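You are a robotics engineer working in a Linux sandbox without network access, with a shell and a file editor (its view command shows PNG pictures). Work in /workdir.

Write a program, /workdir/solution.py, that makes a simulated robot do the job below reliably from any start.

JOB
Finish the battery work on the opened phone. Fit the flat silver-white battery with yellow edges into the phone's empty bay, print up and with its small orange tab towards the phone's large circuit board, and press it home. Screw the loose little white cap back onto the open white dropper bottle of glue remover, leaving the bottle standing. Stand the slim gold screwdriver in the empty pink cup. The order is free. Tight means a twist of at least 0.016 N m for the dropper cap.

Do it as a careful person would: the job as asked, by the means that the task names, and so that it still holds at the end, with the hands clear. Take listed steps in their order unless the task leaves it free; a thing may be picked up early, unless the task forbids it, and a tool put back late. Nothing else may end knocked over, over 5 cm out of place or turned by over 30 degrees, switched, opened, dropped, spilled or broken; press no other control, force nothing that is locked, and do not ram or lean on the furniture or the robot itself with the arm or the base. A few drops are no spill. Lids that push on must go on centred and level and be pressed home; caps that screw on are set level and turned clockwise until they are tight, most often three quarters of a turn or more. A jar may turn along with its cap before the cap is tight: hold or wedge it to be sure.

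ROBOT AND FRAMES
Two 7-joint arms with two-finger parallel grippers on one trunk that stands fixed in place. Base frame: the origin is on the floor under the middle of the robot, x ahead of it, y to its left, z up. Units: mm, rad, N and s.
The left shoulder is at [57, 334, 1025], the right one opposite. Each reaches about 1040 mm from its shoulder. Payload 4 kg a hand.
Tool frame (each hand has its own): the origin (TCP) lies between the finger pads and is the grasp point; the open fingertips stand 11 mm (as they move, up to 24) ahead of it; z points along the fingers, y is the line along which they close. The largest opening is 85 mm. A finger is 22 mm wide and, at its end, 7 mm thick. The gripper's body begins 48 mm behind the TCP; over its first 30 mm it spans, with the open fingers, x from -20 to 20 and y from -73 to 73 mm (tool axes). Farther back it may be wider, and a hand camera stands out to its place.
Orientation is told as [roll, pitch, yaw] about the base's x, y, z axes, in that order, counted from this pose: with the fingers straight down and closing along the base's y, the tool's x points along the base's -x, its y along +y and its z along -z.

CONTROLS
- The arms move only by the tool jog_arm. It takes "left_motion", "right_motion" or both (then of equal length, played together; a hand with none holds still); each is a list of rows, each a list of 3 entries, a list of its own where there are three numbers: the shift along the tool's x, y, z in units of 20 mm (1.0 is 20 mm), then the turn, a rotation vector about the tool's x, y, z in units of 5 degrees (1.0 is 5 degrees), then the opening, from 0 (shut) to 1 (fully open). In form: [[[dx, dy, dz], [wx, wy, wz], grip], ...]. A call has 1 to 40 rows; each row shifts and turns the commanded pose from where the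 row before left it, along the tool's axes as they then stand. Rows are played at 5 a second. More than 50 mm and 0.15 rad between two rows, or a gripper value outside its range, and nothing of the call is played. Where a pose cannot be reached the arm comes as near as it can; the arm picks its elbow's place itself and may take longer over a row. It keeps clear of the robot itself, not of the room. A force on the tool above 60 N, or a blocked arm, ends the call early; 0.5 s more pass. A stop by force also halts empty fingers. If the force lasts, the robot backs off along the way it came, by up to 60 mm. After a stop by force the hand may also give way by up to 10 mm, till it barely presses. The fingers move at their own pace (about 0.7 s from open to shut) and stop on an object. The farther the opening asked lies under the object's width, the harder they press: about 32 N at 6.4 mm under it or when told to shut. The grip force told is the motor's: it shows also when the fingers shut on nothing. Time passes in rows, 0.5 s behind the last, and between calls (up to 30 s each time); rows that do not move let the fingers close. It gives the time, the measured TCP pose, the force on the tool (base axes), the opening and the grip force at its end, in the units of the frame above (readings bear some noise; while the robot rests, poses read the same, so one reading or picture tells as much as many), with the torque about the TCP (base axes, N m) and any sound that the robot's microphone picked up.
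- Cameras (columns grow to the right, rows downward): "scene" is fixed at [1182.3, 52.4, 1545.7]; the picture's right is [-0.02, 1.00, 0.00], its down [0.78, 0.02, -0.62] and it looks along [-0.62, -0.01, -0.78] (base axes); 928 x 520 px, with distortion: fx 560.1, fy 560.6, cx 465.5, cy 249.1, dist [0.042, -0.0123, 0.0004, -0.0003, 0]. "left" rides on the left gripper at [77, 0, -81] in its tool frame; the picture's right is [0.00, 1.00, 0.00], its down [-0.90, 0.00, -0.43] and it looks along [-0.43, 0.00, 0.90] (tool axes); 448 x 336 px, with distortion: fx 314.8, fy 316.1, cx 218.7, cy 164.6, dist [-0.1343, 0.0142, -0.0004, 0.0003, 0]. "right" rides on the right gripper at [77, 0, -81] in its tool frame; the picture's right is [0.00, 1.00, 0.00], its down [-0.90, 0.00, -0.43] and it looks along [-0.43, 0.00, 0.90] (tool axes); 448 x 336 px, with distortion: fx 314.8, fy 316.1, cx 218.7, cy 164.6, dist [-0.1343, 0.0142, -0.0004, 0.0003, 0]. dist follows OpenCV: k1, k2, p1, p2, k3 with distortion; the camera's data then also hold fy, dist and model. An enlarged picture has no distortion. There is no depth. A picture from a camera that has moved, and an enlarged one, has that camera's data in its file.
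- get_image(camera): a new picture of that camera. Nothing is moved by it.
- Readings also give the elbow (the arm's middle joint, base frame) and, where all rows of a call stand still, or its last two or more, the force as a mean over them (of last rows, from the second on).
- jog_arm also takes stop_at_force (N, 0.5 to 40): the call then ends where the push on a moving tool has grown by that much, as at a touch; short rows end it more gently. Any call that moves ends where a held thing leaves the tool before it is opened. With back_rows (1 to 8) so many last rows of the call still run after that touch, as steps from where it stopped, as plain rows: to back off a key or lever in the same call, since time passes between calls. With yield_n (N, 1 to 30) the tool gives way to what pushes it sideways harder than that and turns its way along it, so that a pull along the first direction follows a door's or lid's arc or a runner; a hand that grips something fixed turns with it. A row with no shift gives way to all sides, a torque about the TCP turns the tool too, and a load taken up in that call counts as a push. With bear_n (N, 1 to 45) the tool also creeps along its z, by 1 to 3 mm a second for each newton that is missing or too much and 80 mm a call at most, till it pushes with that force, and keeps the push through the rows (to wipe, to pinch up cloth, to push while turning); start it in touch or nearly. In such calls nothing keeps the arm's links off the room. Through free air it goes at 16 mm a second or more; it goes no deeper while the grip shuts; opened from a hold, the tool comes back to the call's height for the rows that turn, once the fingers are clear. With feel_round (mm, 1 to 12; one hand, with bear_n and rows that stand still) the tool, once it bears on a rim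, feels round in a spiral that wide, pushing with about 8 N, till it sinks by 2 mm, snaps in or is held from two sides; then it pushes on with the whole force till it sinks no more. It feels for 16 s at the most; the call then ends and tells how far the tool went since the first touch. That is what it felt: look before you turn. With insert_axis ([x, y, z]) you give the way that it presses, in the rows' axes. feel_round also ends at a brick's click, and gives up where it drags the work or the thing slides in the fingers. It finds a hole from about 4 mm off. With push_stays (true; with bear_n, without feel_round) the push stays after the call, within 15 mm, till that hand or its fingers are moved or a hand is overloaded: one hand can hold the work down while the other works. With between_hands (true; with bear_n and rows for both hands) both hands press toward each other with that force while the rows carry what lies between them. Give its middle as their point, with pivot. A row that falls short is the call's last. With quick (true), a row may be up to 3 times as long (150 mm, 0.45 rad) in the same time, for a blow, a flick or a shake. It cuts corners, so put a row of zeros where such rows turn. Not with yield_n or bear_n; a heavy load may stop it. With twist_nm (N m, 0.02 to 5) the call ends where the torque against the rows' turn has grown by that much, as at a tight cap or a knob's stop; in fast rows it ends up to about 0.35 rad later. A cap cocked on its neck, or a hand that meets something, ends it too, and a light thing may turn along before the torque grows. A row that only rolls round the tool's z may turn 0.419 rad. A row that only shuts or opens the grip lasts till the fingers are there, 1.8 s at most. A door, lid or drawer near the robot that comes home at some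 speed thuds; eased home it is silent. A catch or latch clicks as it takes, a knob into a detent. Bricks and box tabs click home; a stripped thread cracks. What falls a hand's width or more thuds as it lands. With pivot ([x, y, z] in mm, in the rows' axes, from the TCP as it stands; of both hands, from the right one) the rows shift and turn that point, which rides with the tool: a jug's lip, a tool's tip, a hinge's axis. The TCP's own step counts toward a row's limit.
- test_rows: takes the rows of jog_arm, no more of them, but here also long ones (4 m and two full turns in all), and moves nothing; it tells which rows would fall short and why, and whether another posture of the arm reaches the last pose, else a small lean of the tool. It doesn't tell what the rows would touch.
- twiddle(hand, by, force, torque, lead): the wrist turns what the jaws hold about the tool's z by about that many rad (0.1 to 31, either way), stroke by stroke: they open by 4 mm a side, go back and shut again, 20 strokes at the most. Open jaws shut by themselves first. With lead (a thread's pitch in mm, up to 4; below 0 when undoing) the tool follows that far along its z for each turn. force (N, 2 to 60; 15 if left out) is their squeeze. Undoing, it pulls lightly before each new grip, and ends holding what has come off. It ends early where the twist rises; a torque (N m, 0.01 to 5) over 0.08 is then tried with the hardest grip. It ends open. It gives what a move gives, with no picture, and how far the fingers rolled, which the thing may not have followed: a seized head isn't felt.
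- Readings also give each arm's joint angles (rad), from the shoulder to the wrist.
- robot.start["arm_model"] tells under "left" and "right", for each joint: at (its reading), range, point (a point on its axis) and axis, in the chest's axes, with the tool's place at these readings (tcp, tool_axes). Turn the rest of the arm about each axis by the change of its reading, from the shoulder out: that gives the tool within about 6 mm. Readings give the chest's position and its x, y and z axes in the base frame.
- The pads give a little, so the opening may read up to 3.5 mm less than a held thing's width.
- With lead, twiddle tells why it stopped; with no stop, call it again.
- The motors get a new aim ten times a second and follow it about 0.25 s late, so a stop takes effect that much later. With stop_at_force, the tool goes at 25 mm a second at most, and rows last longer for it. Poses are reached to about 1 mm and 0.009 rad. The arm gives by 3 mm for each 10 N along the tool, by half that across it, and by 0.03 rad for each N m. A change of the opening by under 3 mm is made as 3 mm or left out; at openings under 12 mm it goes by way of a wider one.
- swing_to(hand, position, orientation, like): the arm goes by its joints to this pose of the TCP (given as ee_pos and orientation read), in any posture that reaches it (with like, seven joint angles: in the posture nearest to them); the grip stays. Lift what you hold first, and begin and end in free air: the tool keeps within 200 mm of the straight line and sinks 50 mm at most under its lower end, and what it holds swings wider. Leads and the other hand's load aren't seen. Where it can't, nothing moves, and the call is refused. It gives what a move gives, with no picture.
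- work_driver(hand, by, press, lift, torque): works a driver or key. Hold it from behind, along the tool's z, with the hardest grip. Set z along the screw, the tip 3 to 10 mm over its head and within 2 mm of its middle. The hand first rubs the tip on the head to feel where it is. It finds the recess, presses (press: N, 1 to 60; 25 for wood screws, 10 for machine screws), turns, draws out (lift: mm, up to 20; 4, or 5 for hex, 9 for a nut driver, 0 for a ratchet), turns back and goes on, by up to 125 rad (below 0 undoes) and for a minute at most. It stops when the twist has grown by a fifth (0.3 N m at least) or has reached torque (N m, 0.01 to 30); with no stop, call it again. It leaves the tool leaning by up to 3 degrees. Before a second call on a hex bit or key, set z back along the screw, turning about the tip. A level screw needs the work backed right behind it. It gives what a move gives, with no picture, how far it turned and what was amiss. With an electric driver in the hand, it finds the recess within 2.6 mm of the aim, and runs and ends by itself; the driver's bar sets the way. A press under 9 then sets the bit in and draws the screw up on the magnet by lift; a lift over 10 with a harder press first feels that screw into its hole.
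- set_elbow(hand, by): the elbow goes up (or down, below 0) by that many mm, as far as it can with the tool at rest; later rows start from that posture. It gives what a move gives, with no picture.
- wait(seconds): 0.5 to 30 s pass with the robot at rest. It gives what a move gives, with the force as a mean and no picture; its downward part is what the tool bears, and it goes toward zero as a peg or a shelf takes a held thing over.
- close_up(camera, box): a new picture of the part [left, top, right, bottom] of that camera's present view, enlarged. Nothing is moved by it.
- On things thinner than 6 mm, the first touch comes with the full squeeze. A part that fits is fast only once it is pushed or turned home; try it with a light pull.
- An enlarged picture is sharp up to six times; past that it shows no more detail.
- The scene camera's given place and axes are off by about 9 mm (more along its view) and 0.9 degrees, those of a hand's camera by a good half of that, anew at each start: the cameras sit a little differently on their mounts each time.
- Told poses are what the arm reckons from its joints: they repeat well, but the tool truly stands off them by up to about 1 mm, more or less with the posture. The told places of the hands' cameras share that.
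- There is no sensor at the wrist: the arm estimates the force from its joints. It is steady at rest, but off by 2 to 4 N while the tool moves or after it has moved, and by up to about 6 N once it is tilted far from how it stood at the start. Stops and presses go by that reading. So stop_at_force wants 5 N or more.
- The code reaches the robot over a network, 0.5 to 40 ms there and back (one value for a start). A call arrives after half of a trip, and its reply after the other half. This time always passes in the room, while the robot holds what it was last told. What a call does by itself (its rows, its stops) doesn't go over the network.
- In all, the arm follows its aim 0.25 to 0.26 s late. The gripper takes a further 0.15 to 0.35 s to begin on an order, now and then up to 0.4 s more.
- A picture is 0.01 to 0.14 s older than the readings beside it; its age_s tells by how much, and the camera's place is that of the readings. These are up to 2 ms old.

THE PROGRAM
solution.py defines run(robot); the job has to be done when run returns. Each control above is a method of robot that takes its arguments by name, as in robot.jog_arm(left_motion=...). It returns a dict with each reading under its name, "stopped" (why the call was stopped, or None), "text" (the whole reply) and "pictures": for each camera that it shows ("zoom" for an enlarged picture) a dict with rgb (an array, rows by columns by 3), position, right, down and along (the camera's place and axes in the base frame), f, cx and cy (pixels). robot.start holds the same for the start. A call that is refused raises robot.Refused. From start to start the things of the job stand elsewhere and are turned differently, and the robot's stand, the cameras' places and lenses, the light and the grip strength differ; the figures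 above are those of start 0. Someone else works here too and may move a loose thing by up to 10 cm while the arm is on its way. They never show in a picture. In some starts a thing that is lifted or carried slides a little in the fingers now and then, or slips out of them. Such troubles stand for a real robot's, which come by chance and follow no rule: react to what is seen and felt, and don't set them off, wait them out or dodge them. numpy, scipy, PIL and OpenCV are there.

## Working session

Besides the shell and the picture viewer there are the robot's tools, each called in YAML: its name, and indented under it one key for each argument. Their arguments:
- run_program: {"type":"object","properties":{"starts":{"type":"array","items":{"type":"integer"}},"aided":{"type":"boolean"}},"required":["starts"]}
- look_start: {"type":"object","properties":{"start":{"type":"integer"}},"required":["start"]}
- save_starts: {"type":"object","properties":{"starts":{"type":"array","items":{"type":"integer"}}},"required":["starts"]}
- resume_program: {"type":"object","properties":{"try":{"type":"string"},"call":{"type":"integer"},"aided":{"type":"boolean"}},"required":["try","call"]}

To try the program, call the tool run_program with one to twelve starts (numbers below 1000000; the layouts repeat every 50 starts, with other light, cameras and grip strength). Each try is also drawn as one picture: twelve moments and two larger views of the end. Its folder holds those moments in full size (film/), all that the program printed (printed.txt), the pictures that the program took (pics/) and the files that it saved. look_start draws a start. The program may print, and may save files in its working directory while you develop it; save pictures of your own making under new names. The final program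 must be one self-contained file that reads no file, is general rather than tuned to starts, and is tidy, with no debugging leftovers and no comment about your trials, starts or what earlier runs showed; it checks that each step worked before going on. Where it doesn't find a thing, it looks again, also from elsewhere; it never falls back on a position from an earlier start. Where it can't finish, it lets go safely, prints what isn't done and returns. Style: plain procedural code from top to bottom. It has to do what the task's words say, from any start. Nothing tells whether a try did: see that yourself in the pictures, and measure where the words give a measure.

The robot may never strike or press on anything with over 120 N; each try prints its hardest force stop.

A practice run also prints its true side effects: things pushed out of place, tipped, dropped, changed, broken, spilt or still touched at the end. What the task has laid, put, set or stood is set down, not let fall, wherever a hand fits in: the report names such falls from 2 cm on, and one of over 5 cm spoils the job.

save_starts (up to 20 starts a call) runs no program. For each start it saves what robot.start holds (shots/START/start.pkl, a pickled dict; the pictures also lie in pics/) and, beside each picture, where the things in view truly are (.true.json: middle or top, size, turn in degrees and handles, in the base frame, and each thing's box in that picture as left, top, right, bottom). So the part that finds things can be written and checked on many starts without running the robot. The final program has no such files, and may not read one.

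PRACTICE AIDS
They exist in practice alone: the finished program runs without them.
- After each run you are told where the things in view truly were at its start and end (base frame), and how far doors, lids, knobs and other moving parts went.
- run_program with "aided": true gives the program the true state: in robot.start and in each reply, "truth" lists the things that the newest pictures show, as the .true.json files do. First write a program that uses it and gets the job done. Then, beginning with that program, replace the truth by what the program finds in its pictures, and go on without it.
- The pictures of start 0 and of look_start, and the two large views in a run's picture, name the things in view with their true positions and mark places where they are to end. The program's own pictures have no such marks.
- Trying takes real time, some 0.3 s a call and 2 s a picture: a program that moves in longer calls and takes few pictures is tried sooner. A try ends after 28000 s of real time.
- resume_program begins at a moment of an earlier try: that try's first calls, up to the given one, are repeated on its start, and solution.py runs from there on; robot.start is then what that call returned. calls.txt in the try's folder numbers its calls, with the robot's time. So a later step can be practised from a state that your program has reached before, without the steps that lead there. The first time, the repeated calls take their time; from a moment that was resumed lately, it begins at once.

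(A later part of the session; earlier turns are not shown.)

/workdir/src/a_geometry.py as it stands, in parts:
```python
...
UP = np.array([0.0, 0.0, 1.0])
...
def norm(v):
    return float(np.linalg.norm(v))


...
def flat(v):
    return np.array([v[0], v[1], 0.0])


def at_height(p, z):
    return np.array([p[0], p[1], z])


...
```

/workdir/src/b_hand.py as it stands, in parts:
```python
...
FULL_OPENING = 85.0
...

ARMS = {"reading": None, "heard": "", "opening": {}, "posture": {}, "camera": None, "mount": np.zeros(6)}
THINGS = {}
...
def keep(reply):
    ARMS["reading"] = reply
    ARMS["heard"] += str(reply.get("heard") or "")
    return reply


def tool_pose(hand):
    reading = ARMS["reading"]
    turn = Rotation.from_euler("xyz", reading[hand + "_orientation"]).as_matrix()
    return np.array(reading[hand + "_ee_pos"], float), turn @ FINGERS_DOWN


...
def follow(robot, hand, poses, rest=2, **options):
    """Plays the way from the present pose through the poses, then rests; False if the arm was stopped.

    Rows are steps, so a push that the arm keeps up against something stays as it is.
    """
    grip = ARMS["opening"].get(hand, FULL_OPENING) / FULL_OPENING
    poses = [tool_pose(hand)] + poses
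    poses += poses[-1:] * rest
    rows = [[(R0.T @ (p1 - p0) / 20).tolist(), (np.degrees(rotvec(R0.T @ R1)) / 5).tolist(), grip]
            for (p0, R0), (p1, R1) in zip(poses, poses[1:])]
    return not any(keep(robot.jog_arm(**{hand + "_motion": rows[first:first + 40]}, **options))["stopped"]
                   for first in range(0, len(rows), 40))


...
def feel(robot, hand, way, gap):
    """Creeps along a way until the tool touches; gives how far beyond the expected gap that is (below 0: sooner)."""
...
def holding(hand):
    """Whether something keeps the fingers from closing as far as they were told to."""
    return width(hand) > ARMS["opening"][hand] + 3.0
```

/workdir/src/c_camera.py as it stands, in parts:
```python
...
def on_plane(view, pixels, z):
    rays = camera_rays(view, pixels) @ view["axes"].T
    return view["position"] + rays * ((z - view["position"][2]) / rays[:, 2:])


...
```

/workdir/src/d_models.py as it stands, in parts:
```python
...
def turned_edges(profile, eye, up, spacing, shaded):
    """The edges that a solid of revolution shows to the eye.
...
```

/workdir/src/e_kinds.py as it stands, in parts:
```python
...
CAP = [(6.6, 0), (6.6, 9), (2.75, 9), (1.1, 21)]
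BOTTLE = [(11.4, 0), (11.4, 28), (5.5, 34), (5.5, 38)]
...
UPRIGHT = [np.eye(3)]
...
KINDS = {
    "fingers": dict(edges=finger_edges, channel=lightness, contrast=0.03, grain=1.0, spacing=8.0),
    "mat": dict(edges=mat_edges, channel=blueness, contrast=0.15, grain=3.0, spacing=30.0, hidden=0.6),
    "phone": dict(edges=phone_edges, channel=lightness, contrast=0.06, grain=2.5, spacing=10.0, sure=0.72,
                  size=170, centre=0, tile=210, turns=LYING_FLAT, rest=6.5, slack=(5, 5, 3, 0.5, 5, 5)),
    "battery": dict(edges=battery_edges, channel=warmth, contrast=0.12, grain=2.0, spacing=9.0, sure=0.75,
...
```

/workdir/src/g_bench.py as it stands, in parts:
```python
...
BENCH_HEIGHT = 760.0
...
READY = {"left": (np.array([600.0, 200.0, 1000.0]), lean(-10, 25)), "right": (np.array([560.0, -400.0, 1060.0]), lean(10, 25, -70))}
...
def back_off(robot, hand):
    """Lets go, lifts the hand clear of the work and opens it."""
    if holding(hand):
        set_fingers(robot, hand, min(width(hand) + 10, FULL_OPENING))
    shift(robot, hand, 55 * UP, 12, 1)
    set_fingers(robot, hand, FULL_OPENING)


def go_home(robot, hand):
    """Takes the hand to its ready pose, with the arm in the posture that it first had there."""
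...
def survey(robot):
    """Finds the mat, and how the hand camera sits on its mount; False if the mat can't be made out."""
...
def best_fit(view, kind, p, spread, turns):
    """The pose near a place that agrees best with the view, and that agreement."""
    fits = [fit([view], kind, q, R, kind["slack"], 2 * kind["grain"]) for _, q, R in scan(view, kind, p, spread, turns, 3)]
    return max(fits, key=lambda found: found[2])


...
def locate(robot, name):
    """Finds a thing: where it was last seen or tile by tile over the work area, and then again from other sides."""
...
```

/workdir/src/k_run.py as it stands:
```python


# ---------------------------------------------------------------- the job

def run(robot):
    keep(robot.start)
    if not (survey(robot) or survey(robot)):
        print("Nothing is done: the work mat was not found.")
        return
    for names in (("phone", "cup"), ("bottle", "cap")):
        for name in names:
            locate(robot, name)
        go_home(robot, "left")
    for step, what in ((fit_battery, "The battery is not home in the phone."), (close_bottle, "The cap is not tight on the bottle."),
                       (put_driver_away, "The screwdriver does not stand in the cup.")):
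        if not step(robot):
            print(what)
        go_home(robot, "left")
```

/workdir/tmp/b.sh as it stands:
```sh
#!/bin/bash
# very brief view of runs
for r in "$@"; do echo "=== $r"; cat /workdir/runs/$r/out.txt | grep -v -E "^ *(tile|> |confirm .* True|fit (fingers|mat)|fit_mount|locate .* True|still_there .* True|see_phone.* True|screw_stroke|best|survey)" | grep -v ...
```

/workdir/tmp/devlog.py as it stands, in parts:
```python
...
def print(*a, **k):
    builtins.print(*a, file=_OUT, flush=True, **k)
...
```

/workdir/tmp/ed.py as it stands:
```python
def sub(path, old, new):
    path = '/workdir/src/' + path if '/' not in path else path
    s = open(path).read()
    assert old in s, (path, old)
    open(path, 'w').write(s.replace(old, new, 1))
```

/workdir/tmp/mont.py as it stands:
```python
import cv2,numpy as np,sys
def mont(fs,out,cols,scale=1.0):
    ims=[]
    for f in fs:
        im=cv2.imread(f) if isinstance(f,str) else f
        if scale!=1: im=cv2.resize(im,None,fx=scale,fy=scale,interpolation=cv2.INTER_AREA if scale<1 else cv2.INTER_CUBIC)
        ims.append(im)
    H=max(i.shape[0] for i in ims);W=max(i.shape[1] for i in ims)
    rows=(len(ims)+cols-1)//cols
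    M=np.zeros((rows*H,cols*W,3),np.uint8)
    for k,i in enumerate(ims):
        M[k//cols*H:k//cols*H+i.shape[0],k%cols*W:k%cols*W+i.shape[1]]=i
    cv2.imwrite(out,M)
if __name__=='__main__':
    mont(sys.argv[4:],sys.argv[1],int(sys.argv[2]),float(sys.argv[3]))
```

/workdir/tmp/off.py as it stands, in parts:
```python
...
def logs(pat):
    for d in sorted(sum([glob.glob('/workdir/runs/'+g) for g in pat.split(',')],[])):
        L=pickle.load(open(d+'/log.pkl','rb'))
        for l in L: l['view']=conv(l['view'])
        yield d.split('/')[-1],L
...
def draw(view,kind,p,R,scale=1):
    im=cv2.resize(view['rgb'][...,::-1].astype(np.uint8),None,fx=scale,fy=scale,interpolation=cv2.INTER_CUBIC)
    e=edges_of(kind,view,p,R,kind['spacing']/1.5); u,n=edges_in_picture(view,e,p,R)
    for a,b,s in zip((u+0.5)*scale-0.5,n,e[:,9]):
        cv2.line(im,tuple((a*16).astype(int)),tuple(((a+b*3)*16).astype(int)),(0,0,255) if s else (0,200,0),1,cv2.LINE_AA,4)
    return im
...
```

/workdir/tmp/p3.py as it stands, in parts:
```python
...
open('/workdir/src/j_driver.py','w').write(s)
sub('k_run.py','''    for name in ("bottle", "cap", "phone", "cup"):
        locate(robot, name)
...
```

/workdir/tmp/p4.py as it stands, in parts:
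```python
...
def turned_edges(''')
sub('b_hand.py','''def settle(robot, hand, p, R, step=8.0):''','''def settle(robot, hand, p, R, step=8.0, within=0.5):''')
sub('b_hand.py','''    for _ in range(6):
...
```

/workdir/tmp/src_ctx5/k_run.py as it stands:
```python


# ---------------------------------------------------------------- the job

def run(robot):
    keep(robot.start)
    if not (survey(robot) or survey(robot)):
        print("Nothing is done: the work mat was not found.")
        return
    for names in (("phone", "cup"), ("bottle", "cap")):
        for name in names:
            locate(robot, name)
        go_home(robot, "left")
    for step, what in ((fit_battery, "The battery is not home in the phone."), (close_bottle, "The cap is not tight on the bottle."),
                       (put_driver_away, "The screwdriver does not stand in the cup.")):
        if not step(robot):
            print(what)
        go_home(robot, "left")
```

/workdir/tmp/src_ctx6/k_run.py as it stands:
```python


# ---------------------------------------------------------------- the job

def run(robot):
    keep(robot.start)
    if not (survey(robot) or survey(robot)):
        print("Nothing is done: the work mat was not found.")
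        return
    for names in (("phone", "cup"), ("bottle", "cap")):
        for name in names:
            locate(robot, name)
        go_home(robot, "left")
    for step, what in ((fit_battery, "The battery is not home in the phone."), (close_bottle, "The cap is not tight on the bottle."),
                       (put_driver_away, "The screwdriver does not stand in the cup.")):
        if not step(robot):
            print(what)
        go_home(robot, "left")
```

```bash
cd /workdir; for s in 14 32; do echo == $s; grep -E "DROP|RIGHTED|WAY|confirm fallen|still_there fallen|MOVE F|STOPPED|roomiest|Trace|Error" runs/033_start$s/out.txt | sed -E "s/'name': 'dropper cap', //; s/'size': [^]]*\], //; s/, 'foot_top_z.*\}//; s/ +/ /g; s/([0-9]\.[0-9])[0-9]+/\1/g" | cut -c1-130 | head -${N:-70}; done
```

```text
== 14
DROP {'centre': [783.0, 193.0, 766.0], 'yaw': 95.0, 'tilt': 90
 confirm fallen cap -> True t 112.6
WAY [789.3 193.3 766.3] -175.0 along -9.9 across 0.0
 still_there fallen cap -> True t 117.7
RIGHTED {'centre': [788.0, 201.0, 770.0], 'yaw': -30.0, 'tilt': 0 [791.0 200.1 759.7]
DROP {'centre': [792.0, 188.0, 766.0], 'yaw': -96.0, 'tilt': 90
 confirm fallen cap -> True t 207.4
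WAY [798.9 187.3 766.3 ] 174.2 along -9.9 across 0.0
 still_there fallen cap -> True t 212.8
RIGHTED {'centre': [788.0, 200.0, 770.0], 'yaw': 45.0, 'tilt': 0 [791.0 199.7 759.7]
DROP {'centre': [789.0, 197.0, 766.0], 'yaw': -107.0, 'tilt': 90
 confirm fallen cap -> True t 303.4
WAY [795.5 194.8 766.2] 161.9 along -9.9 across 0.0
 still_there fallen cap -> True t 308.7
RIGHTED {'centre': [787.0, 200.0, 770.0], 'yaw': 8.0, 'tilt': 0 [791. 199.7 759.7]
DROP {'centre': [797.0, 189.0, 766.0], 'yaw': -122.0, 'tilt': 90
 confirm fallen cap -> True t 400.7
WAY [803.2 185.4 766.2] 146.9 along -9.8 across 0.0
 still_there fallen cap -> True t 411.0
RIGHTED {'centre': [788.0, 201.0, 770.0], 'yaw': 47.0, 'tilt': 0 [791.4 199.9 759.7]
== 32
DROP {'centre': [736.0, 191.0, 766.0], 'yaw': 78.0, 'tilt': 90
 confirm fallen cap -> True t 142.7
WAY [742.5 189.4 766.5] 166.4 along -0.0 across 0.0
 still_there fallen cap -> True t 148.0
RIGHTED {'centre': [733.0, 202.0, 770.0], 'yaw': -100.0, 'tilt': 0 [740.2 200. 760.0]
DROP {'centre': [739.0, 211.0, 766.0], 'yaw': 55.0, 'tilt': 90
 confirm fallen cap -> True t 239.1
WAY [744.6 207.6 766.5] 143.7 along 0.0 across 0.0
 still_there fallen cap -> True t 244.9
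RIGHTED {'centre': [733.0, 202.0, 770.0], 'yaw': -66.0, 'tilt': 0 [739.8 200.6 760.0]
DROP {'centre': [748.0, 207.0, 766.0], 'yaw': 113.0, 'tilt': 90
 confirm fallen cap -> True t 347.1
WAY [753.9 210.0 766.5] -156.2 along 0.0 across 0.0
 still_there fallen cap -> True t 352.6
RIGHTED {'centre': [731.0, 202.0, 770.0], 'yaw': -29.0, 'tilt': 0 [739.5 199.6 760.0]
DROP {'centre': [717.0, 200.0, 766.0], 'yaw': 93.0, 'tilt': 90
 confirm fallen cap -> True t 450.4
WAY [723.4 200.9 766.5] -175.4 along -0.0 across 0.0
 still_there fallen cap -> True t 455.3
RIGHTED {'centre': [731.0, 202.0, 770.0], 'yaw': -64.0, 'tilt': 0 [739.3 200.3 760.0]
```

```bash
cd /workdir; python - <<'E'
import sys; sys.path.insert(0,'tmp')
from ed import sub
open('src/k_run.py','w').write('''

# ---------------------------------------------------------------- the job

def let_go(robot, hand):
    """Lowers whatever the hand still holds until it touches, and takes the hand away."""
    if holding(hand):
        feel(robot, hand, -UP, tool_pose(hand)[0][2] - BENCH_HEIGHT)
    back_off(robot, hand)
    go_home(robot, hand)


def run(robot):
    keep(robot.start)
    ARMS["opening"] = {hand: FULL_OPENING for hand in READY}
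    if not (survey(robot) or survey(robot)):
        print("Nothing is done: the work mat was not found.")
        return
    for names in (("phone", "cup"), ("bottle", "cap")):
        for name in names:
            locate(robot, name)
        go_home(robot, "left")
    for step, undone in ((fit_battery, "The battery is not home in the phone."), (close_bottle, "The cap is not tight on the bottle."),
                         (put_driver_away, "The screwdriver does not stand in the cup.")):
        try:
            if not step(robot):
                print(undone)
        except robot.Refused as refusal:
            print(undone, "The robot refused a move:", refusal)
            for hand in READY:
                let_go(robot, hand)
        go_home(robot, "left")
''')
sub('b_hand.py','ARMS["opening"].get(hand, FULL_OPENING) / FULL_OPENING','ARMS["opening"][hand] / FULL_OPENING')
sub('b_hand.py','"opening": {}, "posture": {}, "camera": None, "mount": np.zeros(6)}','"opening": {"left": FULL_OPENING, "right": FULL_OPENING}, "posture": {},\n        "camera": None, "mount": np.zeros(6)}')
sub('k_run.py','''    ARMS["opening"] = {hand: FULL_OPENING for hand in READY}
''','')
E
tmp/mk.sh; grep -n "def feel" -A 12 src/b_hand.py | head -3
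```

```text
155:def feel(robot, hand, way, gap):
156-    """Creeps along a way until the tool touches; gives how far beyond the expected gap that is (below 0: sooner)."""
157-    goal, beyond = tool_pose(hand)[0] + gap * way, -gap
```

run_program:
  starts: [1,9,35,26]
  aided: true

```text
start 1: the program ran to its end; ended at 562 s after 355 calls; force stops 0; side effects: none; picture: runs/034_start1/film.png
truly, at the start (base frame, mm): opened phone middle [851.0, -37.0, 772.0], turned -99.0 degrees; glue remover bottle middle [864.0, 225.0, 779.0], turned 62.0 degrees; precision screwdriver middle [775.0, -153.0, 767.0], turned 0.0 degrees; cup top [825.0, -160.0, 767.0], turned -90.0 degrees; temperature down key middle [793.0, -273.0, 868.0], slid to -0.0 (shut 0.0, open 2.0); temperature up key middle [783.0, -295.0, 868.0], slid to -0.0 (shut 0.0, open 2.0); air flow dial middle [783.0, -282.0, 834.0], turned to 120.0 degrees (shut 0.0, open 240.0); hot air handpiece middle [780.0, -389.0, 854.0], turned -108.0 degrees; pen cup middle [825.0, -160.0, 793.0], turned -90.0 degrees; charging port board middle [782.0, -26.0, 768.0], turned -99.0 degrees; glue wad middle [831.0, -194.0, 763.0], turned -91.0 degrees; near clamp screw middle [786.0, 293.0, 772.0], turned to -0.0 degrees (shut -3240.0, open 3240.0); hot air station middle [838.0, -351.0, 843.0], turned -114.0 degrees; volume key middle [858.0, -100.0, 764.0], turned -90.0 degrees; dropper cap middle [790.0, 200.0, 770.0], turned -90.0 degrees; earthing lead middle [744.0, -350.0, 701.0]
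truly, at the end (base frame, mm): opened phone middle [850.0, -35.0, 772.0], turned -98.0 degrees; glue remover bottle middle [857.0, 229.0, 779.0], turned -124.0 degrees; precision screwdriver middle [836.0, -158.0, 813.0], turned 101.0 degrees; cup top [825.0, -160.0, 767.0], turned -90.0 degrees; warm preset key middle [770.0, -324.0, 868.0], slid to -0.0 (shut 0.0, open 2.0); hot air handpiece middle [780.0, -389.0, 854.0], turned -108.0 degrees; near clamp screw middle [786.0, 293.0, 772.0], turned to -0.0 degrees (shut -3240.0, open 3240.0); temperature up key middle [783.0, -295.0, 868.0], slid to -0.0 (shut 0.0, open 2.0); station power switch middle [768.0, -323.0, 829.0], turned to 12.0 degrees (shut -12.0, open 12.0); dropper cap middle [857.0, 229.0, 809.0], turned 117.0 degrees; tape scrap middle [819.0, 177.0, 760.0], turned -90.0 degrees; air flow dial middle [783.0, -282.0, 834.0], turned to 120.0 degrees (shut 0.0, open 240.0); near holder jaw middle [834.0, 299.0, 776.0], slid to 0.0 (shut -18.0, open 18.0); charging port board middle [781.0, -25.0, 768.0], turned -98.0 degrees; hot air station middle [838.0, -351.0, 843.0], turned -114.0 degrees; board holder middle [868.0, 315.0, 770.0], turned -83.0 degrees
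truly, parts that move: temperature down key slides from 0 (shut) to 2 (open) mm: -0 at the start, -0 to -0 on the way, -0 at the end; temperature up key slides from 0 (shut) to 2 (open) mm: -0 at the start, -0 to -0 on the way, -0 at the end; air flow dial turns from 0 (shut) to 240 (open) degrees: 120 at the start, 120 to 120 on the way, 120 at the end; near clamp screw turns from -3240 (shut) to 3240 (open) degrees: -0 at the start, -0 to -0 on the way, -0 at the end; near holder jaw slides from -18 (shut) to 18 (open) mm: 0 at the start, 0 to 0 on the way, 0 at the end; far holder jaw slides from -18 (shut) to 18 (open) mm: 0 at the start, 0 to 0 on the way, 0 at the end; far clamp screw turns from -3240 (shut) to 3240 (open) degrees: 0 at the start, 0 to 0 on the way, 0 at the end; pump dish slides from 0 (shut) to 7 (open) mm: -0 at the start, -0 to -0 on the way, -0 at the end

start 9: the program ran to its end; ended at 640 s after 411 calls; force stops 0; side effects: none; picture: runs/034_start9/film.png
truly, at the start (base frame, mm): opened phone middle [851.0, -37.0, 772.0], turned -99.0 degrees; glue remover bottle middle [838.0, 231.0, 779.0], turned 102.0 degrees; precision screwdriver middle [775.0, -153.0, 767.0], turned 0.0 degrees; cup top [825.0, -160.0, 767.0], turned -90.0 degrees; warm preset key middle [770.0, -324.0, 868.0], slid to -0.0 (shut 0.0, open 2.0); temperature up key middle [783.0, -295.0, 868.0], slid to -0.0 (shut 0.0, open 2.0); temperature down key middle [793.0, -273.0, 868.0], slid to -0.0 (shut 0.0, open 2.0); near clamp screw middle [786.0, 293.0, 772.0], turned to -0.0 degrees (shut -3240.0, open 3240.0); dropper cap middle [790.0, 200.0, 770.0], turned -90.0 degrees; hot air handpiece middle [780.0, -389.0, 854.0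], turned -108.0 degrees; station power switch middle [768.0, -323.0, 829.0], turned to 12.0 degrees (shut -12.0, open 12.0); air flow dial middle [783.0, -282.0, 834.0], turned to 120.0 degrees (shut 0.0, open 240.0); tape scrap middle [819.0, 177.0, 760.0], turned -90.0 degrees; near holder jaw middle [834.0, 299.0, 776.0], slid to 0.0 (shut -18.0, open 18.0); ribbon cable middle [775.0, 440.0, 761.0], turned 0.0 degrees; phone battery middle [817.0, 85.0, 765.0], turned -90.0 degrees
truly, at the end (base frame, mm): opened phone middle [850.0, -35.0, 772.0], turned -97.0 degrees; glue remover bottle middle [832.0, 238.0, 779.0], turned 61.0 degrees; precision screwdriver middle [835.0, -157.0, 813.0], turned 136.0 degrees; cup top [825.0, -160.0, 767.0], turned -90.0 degrees; warm preset key middle [770.0, -324.0, 868.0], slid to -0.0 (shut 0.0, open 2.0); hot air handpiece middle [780.0, -389.0, 854.0], turned -108.0 degrees; dropper cap middle [832.0, 238.0, 809.0], turned -102.0 degrees; near clamp screw middle [786.0, 293.0, 772.0], turned to -0.0 degrees (shut -3240.0, open 3240.0); temperature up key middle [783.0, -295.0, 868.0], slid to -0.0 (shut 0.0, open 2.0); station power switch middle [768.0, -323.0, 829.0], turned to 12.0 degrees (shut -12.0, open 12.0); tape scrap middle [819.0, 177.0, 760.0], turned -90.0 degrees; temperature down key middle [793.0, -273.0, 868.0], slid to -0.0 (shut 0.0, open 2.0); near holder jaw middle [834.0, 299.0, 776.0], slid to 0.0 (shut -18.0, open 18.0); air flow dial middle [783.0, -282.0, 834.0], turned to 120.0 degrees (shut 0.0, open 240.0); charging port board middle [781.0, -26.0, 768.0], turned -97.0 degrees; hot air station middle [838.0, -351.0, 843.0], turned -114.0 degrees
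truly, parts that move: warm preset key slides from 0 (shut) to 2 (open) mm: -0 at the start, -0 to -0 on the way, -0 at the end; temperature up key slides from 0 (shut) to 2 (open) mm: -0 at the start, -0 to -0 on the way, -0 at the end; temperature down key slides from 0 (shut) to 2 (open) mm: -0 at the start, -0 to -0 on the way, -0 at the end; near clamp screw turns from -3240 (shut) to 3240 (open) degrees: -0 at the start, -0 to -0 on the way, -0 at the end; station power switch turns from -12 (shut) to 12 (open) degrees: 12 at the start, 12 to 12 on the way, 12 at the end; air flow dial turns from 0 (shut) to 240 (open) degrees: 120 at the start, 120 to 120 on the way, 120 at the end; near holder jaw slides from -18 (shut) to 18 (open) mm: 0 at the start, 0 to 0 on the way, 0 at the end; far holder jaw slides from -18 (shut) to 18 (open) mm: 0 at the start, 0 to 0 on the way, 0 at the end

start 35: the program ran to its end; ended at 742 s after 503 calls; force stops 0; side effects: none; picture: runs/034_start35/film.png
truly, at the start (base frame, mm): opened phone middle [851.0, -87.0, 772.0], turned -99.0 degrees; glue remover bottle middle [762.0, 204.0, 779.0], turned 120.0 degrees; precision screwdriver middle [775.0, -203.0, 767.0], turned 0.0 degrees; cup top [852.0, -207.0, 767.0], turned 10.0 degrees; warm preset key middle [770.0, -374.0, 868.0], slid to -0.0 (shut 0.0, open 2.0); temperature up key middle [783.0, -345.0, 868.0], slid to -0.0 (shut 0.0, open 2.0); temperature down key middle [793.0, -323.0, 868.0], slid to -0.0 (shut 0.0, open 2.0); air flow dial middle [783.0, -332.0, 834.0], turned to 120.0 degrees (shut 0.0, open 240.0); near clamp screw middle [786.0, 243.0, 772.0], turned to -0.0 degrees (shut -3240.0, open 3240.0); dropper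 cap middle [790.0, 150.0, 770.0], turned -90.0 degrees; station power switch middle [768.0, -373.0, 829.0], turned to 12.0 degrees (shut -12.0, open 12.0); hot air handpiece middle [780.0, -439.0, 854.0], turned -108.0 degrees; near holder jaw middle [834.0, 249.0, 776.0], slid to 0.0 (shut -18.0, open 18.0); phone battery middle [817.0, 35.0, 765.0], turned -90.0 degrees; ribbon cable middle [775.0, 390.0, 761.0], turned 0.0 degrees; charging port board middle [782.0, -76.0, 768.0], turned -99.0 degrees
truly, at the end (base frame, mm): opened phone middle [850.0, -85.0, 772.0], turned -99.0 degrees; glue remover bottle middle [760.0, 204.0, 779.0], turned -5.0 degrees; precision screwdriver middle [863.0, -206.0, 812.0], turned 111.0 degrees; cup top [852.0, -207.0, 767.0], turned 10.0 degrees; dropper cap middle [760.0, 204.0, 809.0], turned 145.0 degrees; warm preset key middle [770.0, -374.0, 868.0], slid to -0.0 (shut 0.0, open 2.0); near clamp screw middle [786.0, 243.0, 772.0], turned to -0.0 degrees (shut -3240.0, open 3240.0); hot air handpiece middle [780.0, -439.0, 854.0], turned -108.0 degrees; temperature up key middle [783.0, -345.0, 868.0], slid to -0.0 (shut 0.0, open 2.0); temperature down key middle [793.0, -323.0, 868.0], slid to -0.0 (shut 0.0, open 2.0); station power switch middle [768.0, -373.0, 829.0], turned to 12.0 degrees (shut -12.0, open 12.0); air flow dial middle [783.0, -332.0, 834.0], turned to 120.0 degrees (shut 0.0, open 240.0); near holder jaw middle [834.0, 249.0, 776.0], slid to 0.0 (shut -18.0, open 18.0); tape scrap middle [819.0, 127.0, 760.0], turned -90.0 degrees; ribbon cable middle [775.0, 390.0, 761.0], turned 0.0 degrees; board holder middle [868.0, 265.0, 770.0], turned -83.0 degrees
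truly, parts that move: warm preset key slides from 0 (shut) to 2 (open) mm: -0 at the start, -0 to -0 on the way, -0 at the end; temperature up key slides from 0 (shut) to 2 (open) mm: -0 at the start, -0 to -0 on the way, -0 at the end; temperature down key slides from 0 (shut) to 2 (open) mm: -0 at the start, -0 to -0 on the way, -0 at the end; air flow dial turns from 0 (shut) to 240 (open) degrees: 120 at the start, 120 to 120 on the way, 120 at the end; near clamp screw turns from -3240 (shut) to 3240 (open) degrees: -0 at the start, -0 to -0 on the way, -0 at the end; station power switch turns from -12 (shut) to 12 (open) degrees: 12 at the start, 12 to 12 on the way, 12 at the end; near holder jaw slides from -18 (shut) to 18 (open) mm: 0 at the start, 0 to 0 on the way, 0 at the end; far holder jaw slides from -18 (shut) to 18 (open) mm: 0 at the start, 0 to 0 on the way, 0 at the end

start 26: the program ran to its end; ended at 476 s after 288 calls; force stops 0; side effects: none; picture: runs/034_start26/film.png
truly, at the start (base frame, mm): opened phone middle [801.0, -37.0, 772.0], turned -99.0 degrees; glue remover bottle middle [843.0, 215.0, 779.0], turned 84.0 degrees; precision screwdriver middle [725.0, -153.0, 767.0], turned 0.0 degrees; cup top [775.0, -160.0, 767.0], turned -90.0 degrees; warm preset key middle [720.0, -324.0, 868.0], slid to -0.0 (shut 0.0, open 2.0); temperature up key middle [733.0, -295.0, 868.0], slid to -0.0 (shut 0.0, open 2.0); temperature down key middle [743.0, -273.0, 868.0], slid to -0.0 (shut 0.0, open 2.0); air flow dial middle [733.0, -282.0, 834.0], turned to 120.0 degrees (shut 0.0, open 240.0); station power switch middle [718.0, -323.0, 829.0], turned to 12.0 degrees (shut -12.0, open 12.0); hot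 air handpiece middle [730.0, -389.0, 854.0], turned -108.0 degrees; near clamp screw middle [736.0, 293.0, 772.0], turned to -0.0 degrees (shut -3240.0, open 3240.0); dropper cap middle [740.0, 200.0, 770.0], turned -90.0 degrees; hot air station middle [788.0, -351.0, 843.0], turned -114.0 degrees; pen cup middle [775.0, -160.0, 793.0], turned -90.0 degrees; near holder jaw middle [784.0, 299.0, 776.0], slid to 0.0 (shut -18.0, open 18.0); ribbon cable middle [725.0, 440.0, 761.0], turned 0.0 degrees
truly, at the end (base frame, mm): opened phone middle [801.0, -37.0, 772.0], turned -99.0 degrees; glue remover bottle middle [837.0, 220.0, 779.0], turned -98.0 degrees; precision screwdriver middle [784.0, -153.0, 813.0], turned 132.0 degrees; cup top [775.0, -160.0, 767.0], turned -90.0 degrees; warm preset key middle [720.0, -324.0, 868.0], slid to -0.0 (shut 0.0, open 2.0); hot air handpiece middle [730.0, -389.0, 854.0], turned -108.0 degrees; temperature up key middle [733.0, -295.0, 868.0], slid to -0.0 (shut 0.0, open 2.0); near clamp screw middle [736.0, 293.0, 772.0], turned to -0.0 degrees (shut -3240.0, open 3240.0); station power switch middle [718.0, -323.0, 829.0], turned to 12.0 degrees (shut -12.0, open 12.0); tape scrap middle [769.0, 177.0, 760.0], turned -90.0 degrees; near holder jaw middle [784.0, 299.0, 776.0], slid to 0.0 (shut -18.0, open 18.0); air flow dial middle [733.0, -282.0, 834.0], turned to 120.0 degrees (shut 0.0, open 240.0); dropper cap middle [837.0, 220.0, 809.0], turned 115.0 degrees; hot air station middle [788.0, -351.0, 843.0], turned -114.0 degrees; board holder middle [818.0, 315.0, 770.0], turned -83.0 degrees; foam scrap middle [847.0, 148.0, 761.0], turned -90.0 degrees
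truly, parts that move: warm preset key slides from 0 (shut) to 2 (open) mm: -0 at the start, -0 to -0 on the way, -0 at the end; temperature up key slides from 0 (shut) to 2 (open) mm: -0 at the start, -0 to -0 on the way, -0 at the end; temperature down key slides from 0 (shut) to 2 (open) mm: -0 at the start, -0 to -0 on the way, -0 at the end; air flow dial turns from 0 (shut) to 240 (open) degrees: 120 at the start, 120 to 120 on the way, 120 at the end; station power switch turns from -12 (shut) to 12 (open) degrees: 12 at the start, 12 to 12 on the way, 12 at the end; near clamp screw turns from -3240 (shut) to 3240 (open) degrees: -0 at the start, -0 to -0 on the way, -0 at the end; near holder jaw slides from -18 (shut) to 18 (open) mm: 0 at the start, 0 to 0 on the way, 0 at the end; far holder jaw slides from -18 (shut) to 18 (open) mm: 0 at the start, 0 to 0 on the way, 0 at the end
```

```bash
cd /workdir; tmp/b.sh 034_start35 | grep -v -E "^ ?(T |feel|width|fit )" | head -70; for s in 1 9 26; do echo; tmp/b.sh 034_start$s | grep -E "False|FAILED|STOPPED|cap_height|seat_off|END|None t|HEARD" | grep -v -E "carry_|press_b|screw"| head -40; done
```

```text
=== 034_start35
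 confirm phone -> False t 38.0
 confirm phone -> False t 47.7
 confirm phone -> False t 61.4
 confirm phone -> False t 71.3
 confirm phone -> False t 87.1
 MOVE FAILED left ([810.08 -144.29 850.56] E[-180. -60. -59.1]) at ([807. -149.6 853. ] E[179.7 -58.3 -53.9]) [0.04 1.58 -1.5
 travel left -> False t 108.5
 confirm bottle -> False t 148.1
 confirm bottle -> False t 154.3
 confirm bottle -> False t 160.0
 confirm bottle -> False t 168.2
 seat_offset -> (122.22 8.84) t 195.7
 pick_battery -> ([-10.23 0 14.65] E[180. -36. 0.]) t 214.1
 lay_battery -> True t 227.5
 carry_battery -> None t 227.5
 seat_offset -> (4.42 0.37) t 238.8
 seat_offset -> (1.65 0.24) t 238.8
 HEARD snap 249.7
 press_battery -> None t 249.7
 seat_offset -> (0.58 0.68) t 259.7
 seat_offset -> (0.82 0.62) t 259.7
fit_battery -> True t 259.7
 pick_cap -> ([-12.15 0. 26.14] 40.00) t 292.5
 still_there bottle -> False t 298.5
 set_cap_on -> False t 298.5
 set_down -> None t 307.1
 carry_cap -> None t 307.1
 pick_cap -> ([-11.49 0. 26.69] 40.00) t 338.5
 set_cap_on -> True t 350.3
 screw_cap -> True t 456.1
 carry_cap -> None t 456.1
 confirm bottle -> False t 466.3
 confirm bottle -> False t 471.7
 confirm bottle -> False t 485.8
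 confirm bottle -> False t 494.1
 MOVE FAILED left ([800.34 -138.13 847.76] E[180. -60. -59.3]) at ([799.4 -141.6 848.6] E[179.8 -58.8 -55.3]) [0. 1.57 -1.45 
 travel left -> False t 503.7
 confirm bottle -> False t 519.1
 confirm bottle -> False t 529.3
 confirm bottle -> False t 546.7
 confirm bottle -> False t 565.3
 confirm bottle -> False t 572.9
 cap_height -> 38.44 t 582.9
 screw_cap -> True t 633.7
 MOVE FAILED left ([631.74 222.27 854.33] E[180. -78. -10.2]) at ([638.3 215.6 854.2] E[178.9 -75.3 -5.4]) [1.2 2.12 1.69 2.3
 travel left -> False t 648.7
 cap_height -> 38.44 t 659.3
close_bottle -> True t 659.3
 pick_driver -> ([48.85 0 22.09] E[-58.1 -83.3 -120.9]) t 703.7
 stand_driver -> True t 716.1
 driver_in_cup -> True t 735.2
put_driver_away -> True t 735.2
END 742 calls 503 pics 162 real 1076
 phone [850, -85, 772] -99 4
 bottle [760, 204, 779] -5 0
 driver [863, -206, 812] 111 32
 cap [760, 204, 809] 145 0
 battery [843, -84, 773] -99 4
 cup [852, -207, 793] 10 0

 confirm phone -> False t 38.2
 confirm phone -> False t 47.9
 confirm bottle -> False t 83.3
 confirm bottle -> False t 98.8
 confirm bottle -> False t 106.2
 confirm bottle -> False t 115.0
 seat_offset -> (122.42 8.75) t 146.6
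 seat_offset -> (0.60 0.35) t 183.7
 seat_offset -> (0.75 0.42) t 183.7
 HEARD snap 200.3
 seat_offset -> (1.65 0.48) t 213.8
 seat_offset -> (0.89 0.68) t 213.8
 confirm bottle -> False t 374.3
 MOVE FAILED left ([727.04 247.76 856.13] E[180. -78. -7.3]) at ([729.6 243.8 857.7] E[179.5 -76.2 -5.1]) [0.97 2.2 1.9 2.1 -
 travel left -> False t 388.9
 cap_height -> 38.38 t 400.5
 MOVE FAILED left ([723.98 249.44 856.14] E[180. -78. -7.2]) at ([727.3 251.8 855.4] E[-179.4 -77.1 -9.9]) [0.14 1.04 0.09 2.
 travel left -> False t 462.8
 cap_height -> 38.35 t 478.8
END 562.2 calls 355 pics 104 real 851

 seat_offset -> (122.21 8.74) t 80.5
 seat_offset -> (0.64 1.27) t 118.6
 seat_offset -> (1.29 1.29) t 118.6
 HEARD snap 135.7
 seat_offset -> (0.71 1.11) t 146.9
 seat_offset -> (1.02 1.05) t 146.9
 confirm bottle -> False t 305.3
 confirm bottle -> False t 313.3
 confirm bottle -> False t 332.1
 MOVE FAILED left ([889.56 -111.61 853.08] E[-180. -69. -55.7]) at ([885.5 -128.9 854.5] E[178.9 -65. -44.7]) [0.09 1.6 -1.42
 travel left -> False t 341.9
 confirm bottle -> False t 358.4
 confirm bottle -> False t 369.5
 confirm bottle -> False t 376.3
 confirm bottle -> False t 404.8
 confirm bottle -> False t 412.9
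 MOVE FAILED left ([918.11 216.22 858.11] E[180. -60. -35.]) at ([918.8 211.6 856.8] E[179.8 -59.1 -31.3]) [-0.46 1.54 -1.43 
 travel left -> False t 433.1
 confirm bottle -> False t 447.6
 MOVE FAILED left ([917.19 216.1 858.11] E[180. -60. -35.]) at ([917.5 211.1 857.2] E[179.2 -58.9 -31.2]) [-0.46 1.58 -1.51 1
 travel left -> False t 463.8
 confirm bottle -> False t 478.4
 confirm bottle -> False t 489.8
 MOVE FAILED left ([897.89 -75.5 908.72] E[180. -63. -54.3]) at ([901. -104.9 882. ] E[179.6 -62. -42.7]) [0.09 1.58 -1.57 0.
 travel left -> False t 541.8
 confirm bottle -> False t 558.4
 locate bottle -> False t 558.4
close_bottle -> False t 558.4
END 640.4 calls 411 pics 137 real 941

 confirm bottle -> False t 58.0
 seat_offset -> (122.09 8.79) t 88.1
 seat_offset -> (0.83 0.19) t 125.7
 seat_offset -> (1.14 0.16) t 125.7
 HEARD snap 137.2
 seat_offset -> (0.55 0.34) t 147.3
 seat_offset -> (0.84 0.29) t 147.3
 MOVE FAILED left ([696.24 242.92 853.2 ] E[180. -78. -8.1]) at ([700.2 237.8 855. ] E[179.6 -75.8 -5.3]) [1.03 2.2 1.84 2.19
 travel left -> False t 312.6
 cap_height -> 38.47 t 323.8
 MOVE FAILED left ([693.03 243.81 853.21] E[180. -78. -8.1]) at ([697.7 238.9 854.6] E[178.9 -75.7 -4.4]) [1.04 2.2 1.84 2.19
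 travel left -> False t 383.7
 cap_height -> 38.52 t 395.6
END 475.6 calls 288 pics 75 real 721
```

```bash
cd /workdir; grep -E "TRUTH bottle" runs/032_start26/out.txt runs/034_start{9,35}/out.txt | cut -c1-120; grep -B8 -A3 "TRUTH bottle \[79" runs/032_start26/out.txt | cut -c1-140; grep -B8 "still_there bottle -> False" runs/034_start35/out.txt | cut -c1-140; grep -h "best bottle" runs/034_start35/out.txt | grep -E "\[ ?7[56][0-9]\.[0-9]* +20" | cut -c1-100
```

```text
runs/032_start26/out.txt:TRUTH bottle [843.0, 215.0, 779.0] 84.0 0 t None
runs/032_start26/out.txt:    TRUTH bottle [792.0, 219.0, 779.0] 87.0 0 t 204.0
runs/034_start9/out.txt:TRUTH bottle [838.0, 231.0, 779.0] 102.0 0 t None
runs/034_start9/out.txt:        TRUTH bottle [836.0, 233.0, 779.0] 98.0 1 t 217.8
runs/034_start9/out.txt:        TRUTH bottle [835.0, 237.0, 779.0] 92.0 0 t 247.5
runs/034_start9/out.txt:        TRUTH bottle [832.0, 238.0, 779.0] 61.0 0 t 292.8
runs/034_start35/out.txt:TRUTH bottle [762.0, 204.0, 779.0] 120.0 0 t None
runs/034_start35/out.txt:        TRUTH bottle [759.0, 205.0, 781.0] 103.0 1 t 448.7
runs/034_start35/out.txt:      TRUTH bottle [761.0, 204.0, 779.0] 68.0 0 t 600.3
runs/034_start35/out.txt:      TRUTH bottle [760.0, 204.0, 782.0] 34.0 1 t 612.6
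runs/034_start35/out.txt:      TRUTH bottle [761.0, 204.0, 779.0] 32.0 0 t 618.2
runs/034_start35/out.txt:      TRUTH bottle [760.0, 204.0, 782.0] -5.0 1 t 626.3
runs/034_start35/out.txt:      TRUTH bottle [760.0, 204.0, 779.0] -5.0 0 t 631.8
    best fallen_cap ([878.53 314.76 764.22] E[  1.6  89.8 178.3] 0.34) #60
  confirm fallen cap -> False t 198.1
  tile fallen_cap ([813.97 177.27 764.17] E[-1.7 89.5 16.8] 0.61) #61
    best fallen_cap ([813.78 177.35 764.18] E[ 178.5   90.  -163.3] 0.69) #62
    best fallen_cap ([813.95 176.28 764.34] E[-1.5 89.9 16.6] 0.75) #63
  confirm fallen cap -> True t 204.0
locate fallen cap -> True t 204.0
> right_cap  t 204.0 call 171
    TRUTH bottle [792.0, 219.0, 779.0] 87.0 0 t 204.0
    best fallen_cap ([813.94 177.09 764.23] E[ 178.8   90.  -161.9] 0.55) #64
  still_there fallen cap -> True t 207.5
  feel -0.5 True went [-0.1 -0.3 -7.5] heel [812.  176.4 758.7] F [-0.1, -0.5, 1.7]
      width 12.8 tool ([783.4 147.8 788.1] E[180.  -40.1  16.2]) low 762.3 N 24.1 [-1.0, -1.1, -1.9]
    pick_cap  -> ([-12.15   0.    26.14] 40.00) t 292.5
    > set_cap_on  t 292.5 call 214
      TRUTH cap [790.0, 150.0, 781.0] -90.0 0 t 292.5
        TRUTH cap [725.0, 194.0, 847.0] -91.0 0 t 293.6
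        TRUTH cap [725.0, 194.0, 817.0] -92.0 0 t 297.2
      best cap ([726.19 193.55 806.34] E[-0.9  0.1 -0. ] 0.68) #80
        best bottle ([760.52 203.09 759.29] E[ 0. -0. -0.] 0.28) #81
      still_there bottle -> False t 298.5
    best bottle ([762.75 204.14 759.29] E[ 0.1 -0.  -0. ] 0.62) #56
    best bottle ([763.08 203.86 759.29] E[ 0.1 -0.1 -0. ] 0.63) #57
      best bottle ([762.86 204.13 759.28] E[ 0.1 -0.  -0. ] 0.61) #75
      best bottle ([763.09 203.89 759.29] E[ 0.1 -0.1 -0. ] 0.62) #76
        best bottle ([760.52 203.09 759.29] E[ 0. -0. -0.] 0.28) #81
      best bottle ([762.99 203.82 759.28] E[ 0.1 -0.  -0. ] 0.60) #82
      best bottle ([763.05 203.91 759.29] E[ 0.1 -0.1 -0. ] 0.64) #83
        best bottle ([762.73 204.08 759.29] E[ 0.1 -0.  -0. ] 0.51) #88
      best bottle ([761.   204.59 759.28] E[ 0.1 -0.  -0. ] 0.42) #96
      best bottle ([761.22 204.59 759.28] E[ 0.1 -0.1 -0. ] 0.49) #97
      best bottle ([760.49 205.07 759.28] E[0.1 0.  0. ] 0.42) #98
      best bottle ([760.86 204.76 759.28] E[ 0.1 -0.  -0. ] 0.40) #118
      best bottle ([761.43 204.54 759.28] E[ 0.1 -0.1 -0. ] 0.49) #119
      best bottle ([760.58 205.23 759.28] E[0.1 0.  0. ] 0.44) #120
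      best bottle ([761.05 204.78 759.28] E[ 0.1 -0.  -0. ] 0.43) #133
      best bottle ([761.32 204.36 759.28] E[ 0.1 -0.1 -0. ] 0.49) #134
      best bottle ([760.91 205.29 759.28] E[0.1 0.  0. ] 0.45) #135
      best bottle ([761.16 204.69 759.28] E[ 0.1 -0.  -0. ] 0.42) #137
      best bottle ([761.42 204.5  759.28] E[ 0.1 -0.1 -0. ] 0.49) #138
      best bottle ([760.71 205.16 759.28] E[0.1 0.  0. ] 0.44) #139
      best bottle ([761.19 204.86 759.28] E[ 0.1 -0.  -0. ] 0.42) #141
      best bottle ([761.47 204.49 759.28] E[ 0.1 -0.1 -0. ] 0.50) #142
      best bottle ([760.8  205.27 759.28] E[0.1 0.  0. ] 0.46) #143
      best bottle ([761.05 203.8  759.28] E[-0.1 -0.   0. ] 0.43) #148
      best bottle ([760.74 204.06 759.28] E[-0.1  0.1 -0. ] 0.55) #149
      best bottle ([761.1  203.87 759.28] E[-0.1 -0.1  0. ] 0.50) #150
```

```bash
cd /workdir/tmp; cat > c12.py <<'E'
from off import *
ims=[]
CB=BOTTLE[:3]+[(5.5,38.5)]+[(r,z+38.5) for r,z in CAP]
K=dict(KINDS['bottle'],edges=lambda eye,up,spacing: turned_edges(CB,eye,up,spacing,True),size=70,centre=30)
for name,L in logs('034_start35'):
    for i in (81,88,75,96,97,145):
        l=L[i]; r=l['best'][0][-1]
        ims.append(draw(l['view'],KINDS['bottle'] if i<90 else K,r[0],r[1]))
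    v=L[75]['view']
    from PIL import Image
    Image.fromarray(v['rgb'].astype(np.uint8)).save('/workdir/tmp/m2.png')
    g=v['rgb'].mean(2)
    for c in (20,60,400,430):
        col=np.diff(cv2.GaussianBlur(g,(0,0),1)[:,c]); rows=np.argsort(col)[:8]
        print(c,sorted(rows),on_plane(v,[(c,rows.min()+1)],759.3))
mont(ims,'/workdir/tmp/m1.png',3,0.9)
for name,L in logs('034_*'):
    for i,l in enumerate(L):
        if l['tag'].endswith('confirm:bottle') or l['tag'].endswith('locate:bottle'):
            b=np.array(l['seen']['bottle']['centre'],float); capped=l['seen']['cap']['centre'][2]>800
            if norm(flat(l['at']-b))<(12 if 'confirm' in l['tag'] else 55):
                p=at_height(l['at'],l['best'][0][1][2]); sp=l['best'][0][2]
                r=best_fit(l['view'],K,p,sp,UPRIGHT)
                print(name,i,'capped' if capped else 'open','tile' if sp>20 else '','open %.2f closed %.2f'%(l['best'][0][-1][2],r[2]),(r[0]-b)[:2].round(1))
E
python c12.py
```

```text
20 [np.int64(63), np.int64(64), np.int64(65), np.int64(284), np.int64(285), np.int64(286), np.int64(287), np.int64(288)] [[814.55 252.1  759.3 ]]
60 [np.int64(40), np.int64(41), np.int64(53), np.int64(54), np.int64(127), np.int64(279), np.int64(280), np.int64(281)] [[820.14 240.72 759.3 ]]
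400 [np.int64(75), np.int64(76), np.int64(77), np.int64(78), np.int64(222), np.int64(223), np.int64(224), np.int64(225)] [[792.75 151.91 759.3 ]]
430 [np.int64(80), np.int64(81), np.int64(82), np.int64(216), np.int64(217), np.int64(218), np.int64(219), np.int64(220)] [[789.81 144.43 759.3 ]]
034_start1 29 open tile open 0.35 closed 0.23 [13.8 54. ]
034_start1 43 open  open 0.44 closed 0.29 [-2.1  0.6]
034_start1 44 open  open 0.57 closed 0.37 [ 0.6 -0.4]
034_start1 45 open  open 0.48 closed 0.30 [ 0.8 -0.7]
034_start1 64 open  open 0.41 closed 0.27 [-1.8  0.6]
034_start1 65 open  open 0.58 closed 0.35 [ 0.8 -0.1]
034_start1 66 open  open 0.54 closed 0.30 [ 0.8 -0. ]
034_start1 79 capped  open 0.34 closed 0.55 [ 0.8 -0.3]
034_start1 80 capped  open 0.50 closed 0.60 [ 0.6 -0.4]
034_start1 81 capped  open 0.44 closed 0.53 [1.3 0.1]
034_start1 82 capped tile open 0.33 closed 0.43 [-2.  -0.4]
034_start1 84 capped  open 0.41 closed 0.49 [ 0.8 -0.4]
034_start1 85 capped  open 0.47 closed 0.57 [ 0.8 -0.6]
034_start1 86 capped  open 0.45 closed 0.50 [ 1.1 -0. ]
034_start1 91 capped  open 0.48 closed 0.53 [ 0.3 -0.3]
034_start1 92 capped  open 0.49 closed 0.57 [ 0.8 -0.9]
034_start26 20 open tile open 0.48 closed 0.28 [-16.8  63.9]
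034_start26 21 open  open 0.62 closed 0.33 [-0.2  0.7]
034_start26 22 open  open 0.64 closed 0.38 [ 0.4 -0.8]
034_start26 40 open  open 0.61 closed 0.30 [-1.8  1.3]
034_start26 41 open  open 0.64 closed 0.37 [ 0.1 -0.6]
034_start26 54 capped  open 0.33 closed 0.56 [0.2 0.8]
034_start26 55 capped  open 0.46 closed 0.62 [0.5 0.4]
034_start26 56 capped  open 0.45 closed 0.62 [1.1 1.2]
034_start26 61 capped  open 0.42 closed 0.58 [0.3 0.5]
034_start26 62 capped  open 0.48 closed 0.63 [ 0.2 -0.2]
034_start26 63 capped  open 0.53 closed 0.62 [0.8 1.3]
034_start35 37 open tile open 0.35 closed 0.26 [86.4 22. ]
034_start35 55 open tile open 0.58 closed 0.33 [ 1.  -0.2]
034_start35 56 open  open 0.62 closed 0.34 [0.6 0.2]
034_start35 57 open  open 0.63 closed 0.38 [ 1.  -0.1]
034_start35 75 open  open 0.61 closed 0.33 [0.8 0.2]
034_start35 76 open  open 0.62 closed 0.38 [ 1.1 -0.1]
034_start35 82 open  open 0.60 closed 0.34 [ 0.9 -0.1]
034_start35 83 open  open 0.64 closed 0.38 [ 1. -0.]
034_start35 96 capped  open 0.42 closed 0.65 [1.1 0.5]
034_start35 97 capped  open 0.49 closed 0.64 [1.2 0.5]
034_start35 98 capped  open 0.42 closed 0.63 [0.7 0.9]
034_start35 99 capped tile open 0.37 closed 0.49 [1.1 0.7]
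034_start35 117 capped tile open 0.42 closed 0.57 [1.1 0.6]
034_start35 118 capped  open 0.40 closed 0.62 [0.9 0.7]
034_start35 119 capped  open 0.49 closed 0.65 [1.5 0.5]
034_start35 120 capped  open 0.44 closed 0.67 [0.7 1.1]
034_start35 132 capped tile open 0.53 closed 0.62 [1.2 1.1]
034_start35 133 capped  open 0.43 closed 0.64 [1.1 0.7]
034_start35 134 capped  open 0.49 closed 0.65 [1.3 0.3]
034_start35 135 capped  open 0.45 closed 0.65 [1.1 1.2]
034_start35 136 capped tile open 0.38 closed 0.58 [0.7 1.2]
034_start35 137 capped  open 0.42 closed 0.63 [1.2 0.7]
034_start35 138 capped  open 0.49 closed 0.65 [1.5 0.4]
034_start35 139 capped  open 0.44 closed 0.65 [0.9 1. ]
034_start35 141 capped  open 0.42 closed 0.62 [1.2 0.8]
034_start35 142 capped  open 0.50 closed 0.65 [1.5 0.4]
034_start35 143 capped  open 0.46 closed 0.64 [1.2 1.2]
034_start35 148 capped  open 0.43 closed 0.61 [ 1.1 -0.1]
034_start35 149 capped  open 0.55 closed 0.65 [ 1.  -0.1]
034_start35 150 capped  open 0.50 closed 0.68 [ 1.1 -0. ]
034_start9 15 open tile open 0.48 closed 0.39 [-3.9  0.4]
034_start9 16 open  open 0.65 closed 0.31 [-1.3  0.6]
034_start9 17 open  open 0.66 closed 0.38 [ 0.7 -0.2]
034_start9 36 open  open 0.64 closed 0.33 [0.4 0.3]
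034_start9 37 open  open 0.67 closed 0.38 [ 0.5 -0.2]
034_start9 50 capped  open 0.35 closed 0.55 [0.5 0.9]
034_start9 51 capped  open 0.46 closed 0.59 [0.9 0.4]
034_start9 52 capped  open 0.41 closed 0.58 [0.6 0.6]
034_start9 53 capped tile open 0.44 closed 0.54 [0.6 0.8]
034_start9 54 capped  open 0.35 closed 0.50 [0.6 0.9]
034_start9 55 capped  open 0.46 closed 0.60 [0.9 0.7]
034_start9 56 capped  open 0.42 closed 0.58 [1.1 0.9]
034_start9 70 capped tile open 0.43 closed 0.52 [0.9 0.2]
034_start9 71 capped  open 0.35 closed 0.56 [1.  0.3]
034_start9 72 capped  open 0.47 closed 0.58 [0.7 0.6]
034_start9 73 capped  open 0.43 closed 0.54 [0.9 0.4]
034_start9 85 capped tile open 0.54 closed 0.65 [1.2 0.7]
034_start9 86 capped  open 0.34 closed 0.56 [1.  0.3]
034_start9 87 capped  open 0.46 closed 0.57 [1.  0.1]
034_start9 88 capped  open 0.40 closed 0.57 [1.  0.6]
034_start9 90 capped  open 0.34 closed 0.52 [0.5 0.2]
034_start9 91 capped  open 0.47 closed 0.58 [1.1 0.1]
034_start9 92 capped  open 0.43 closed 0.52 [0.8 0.5]
```

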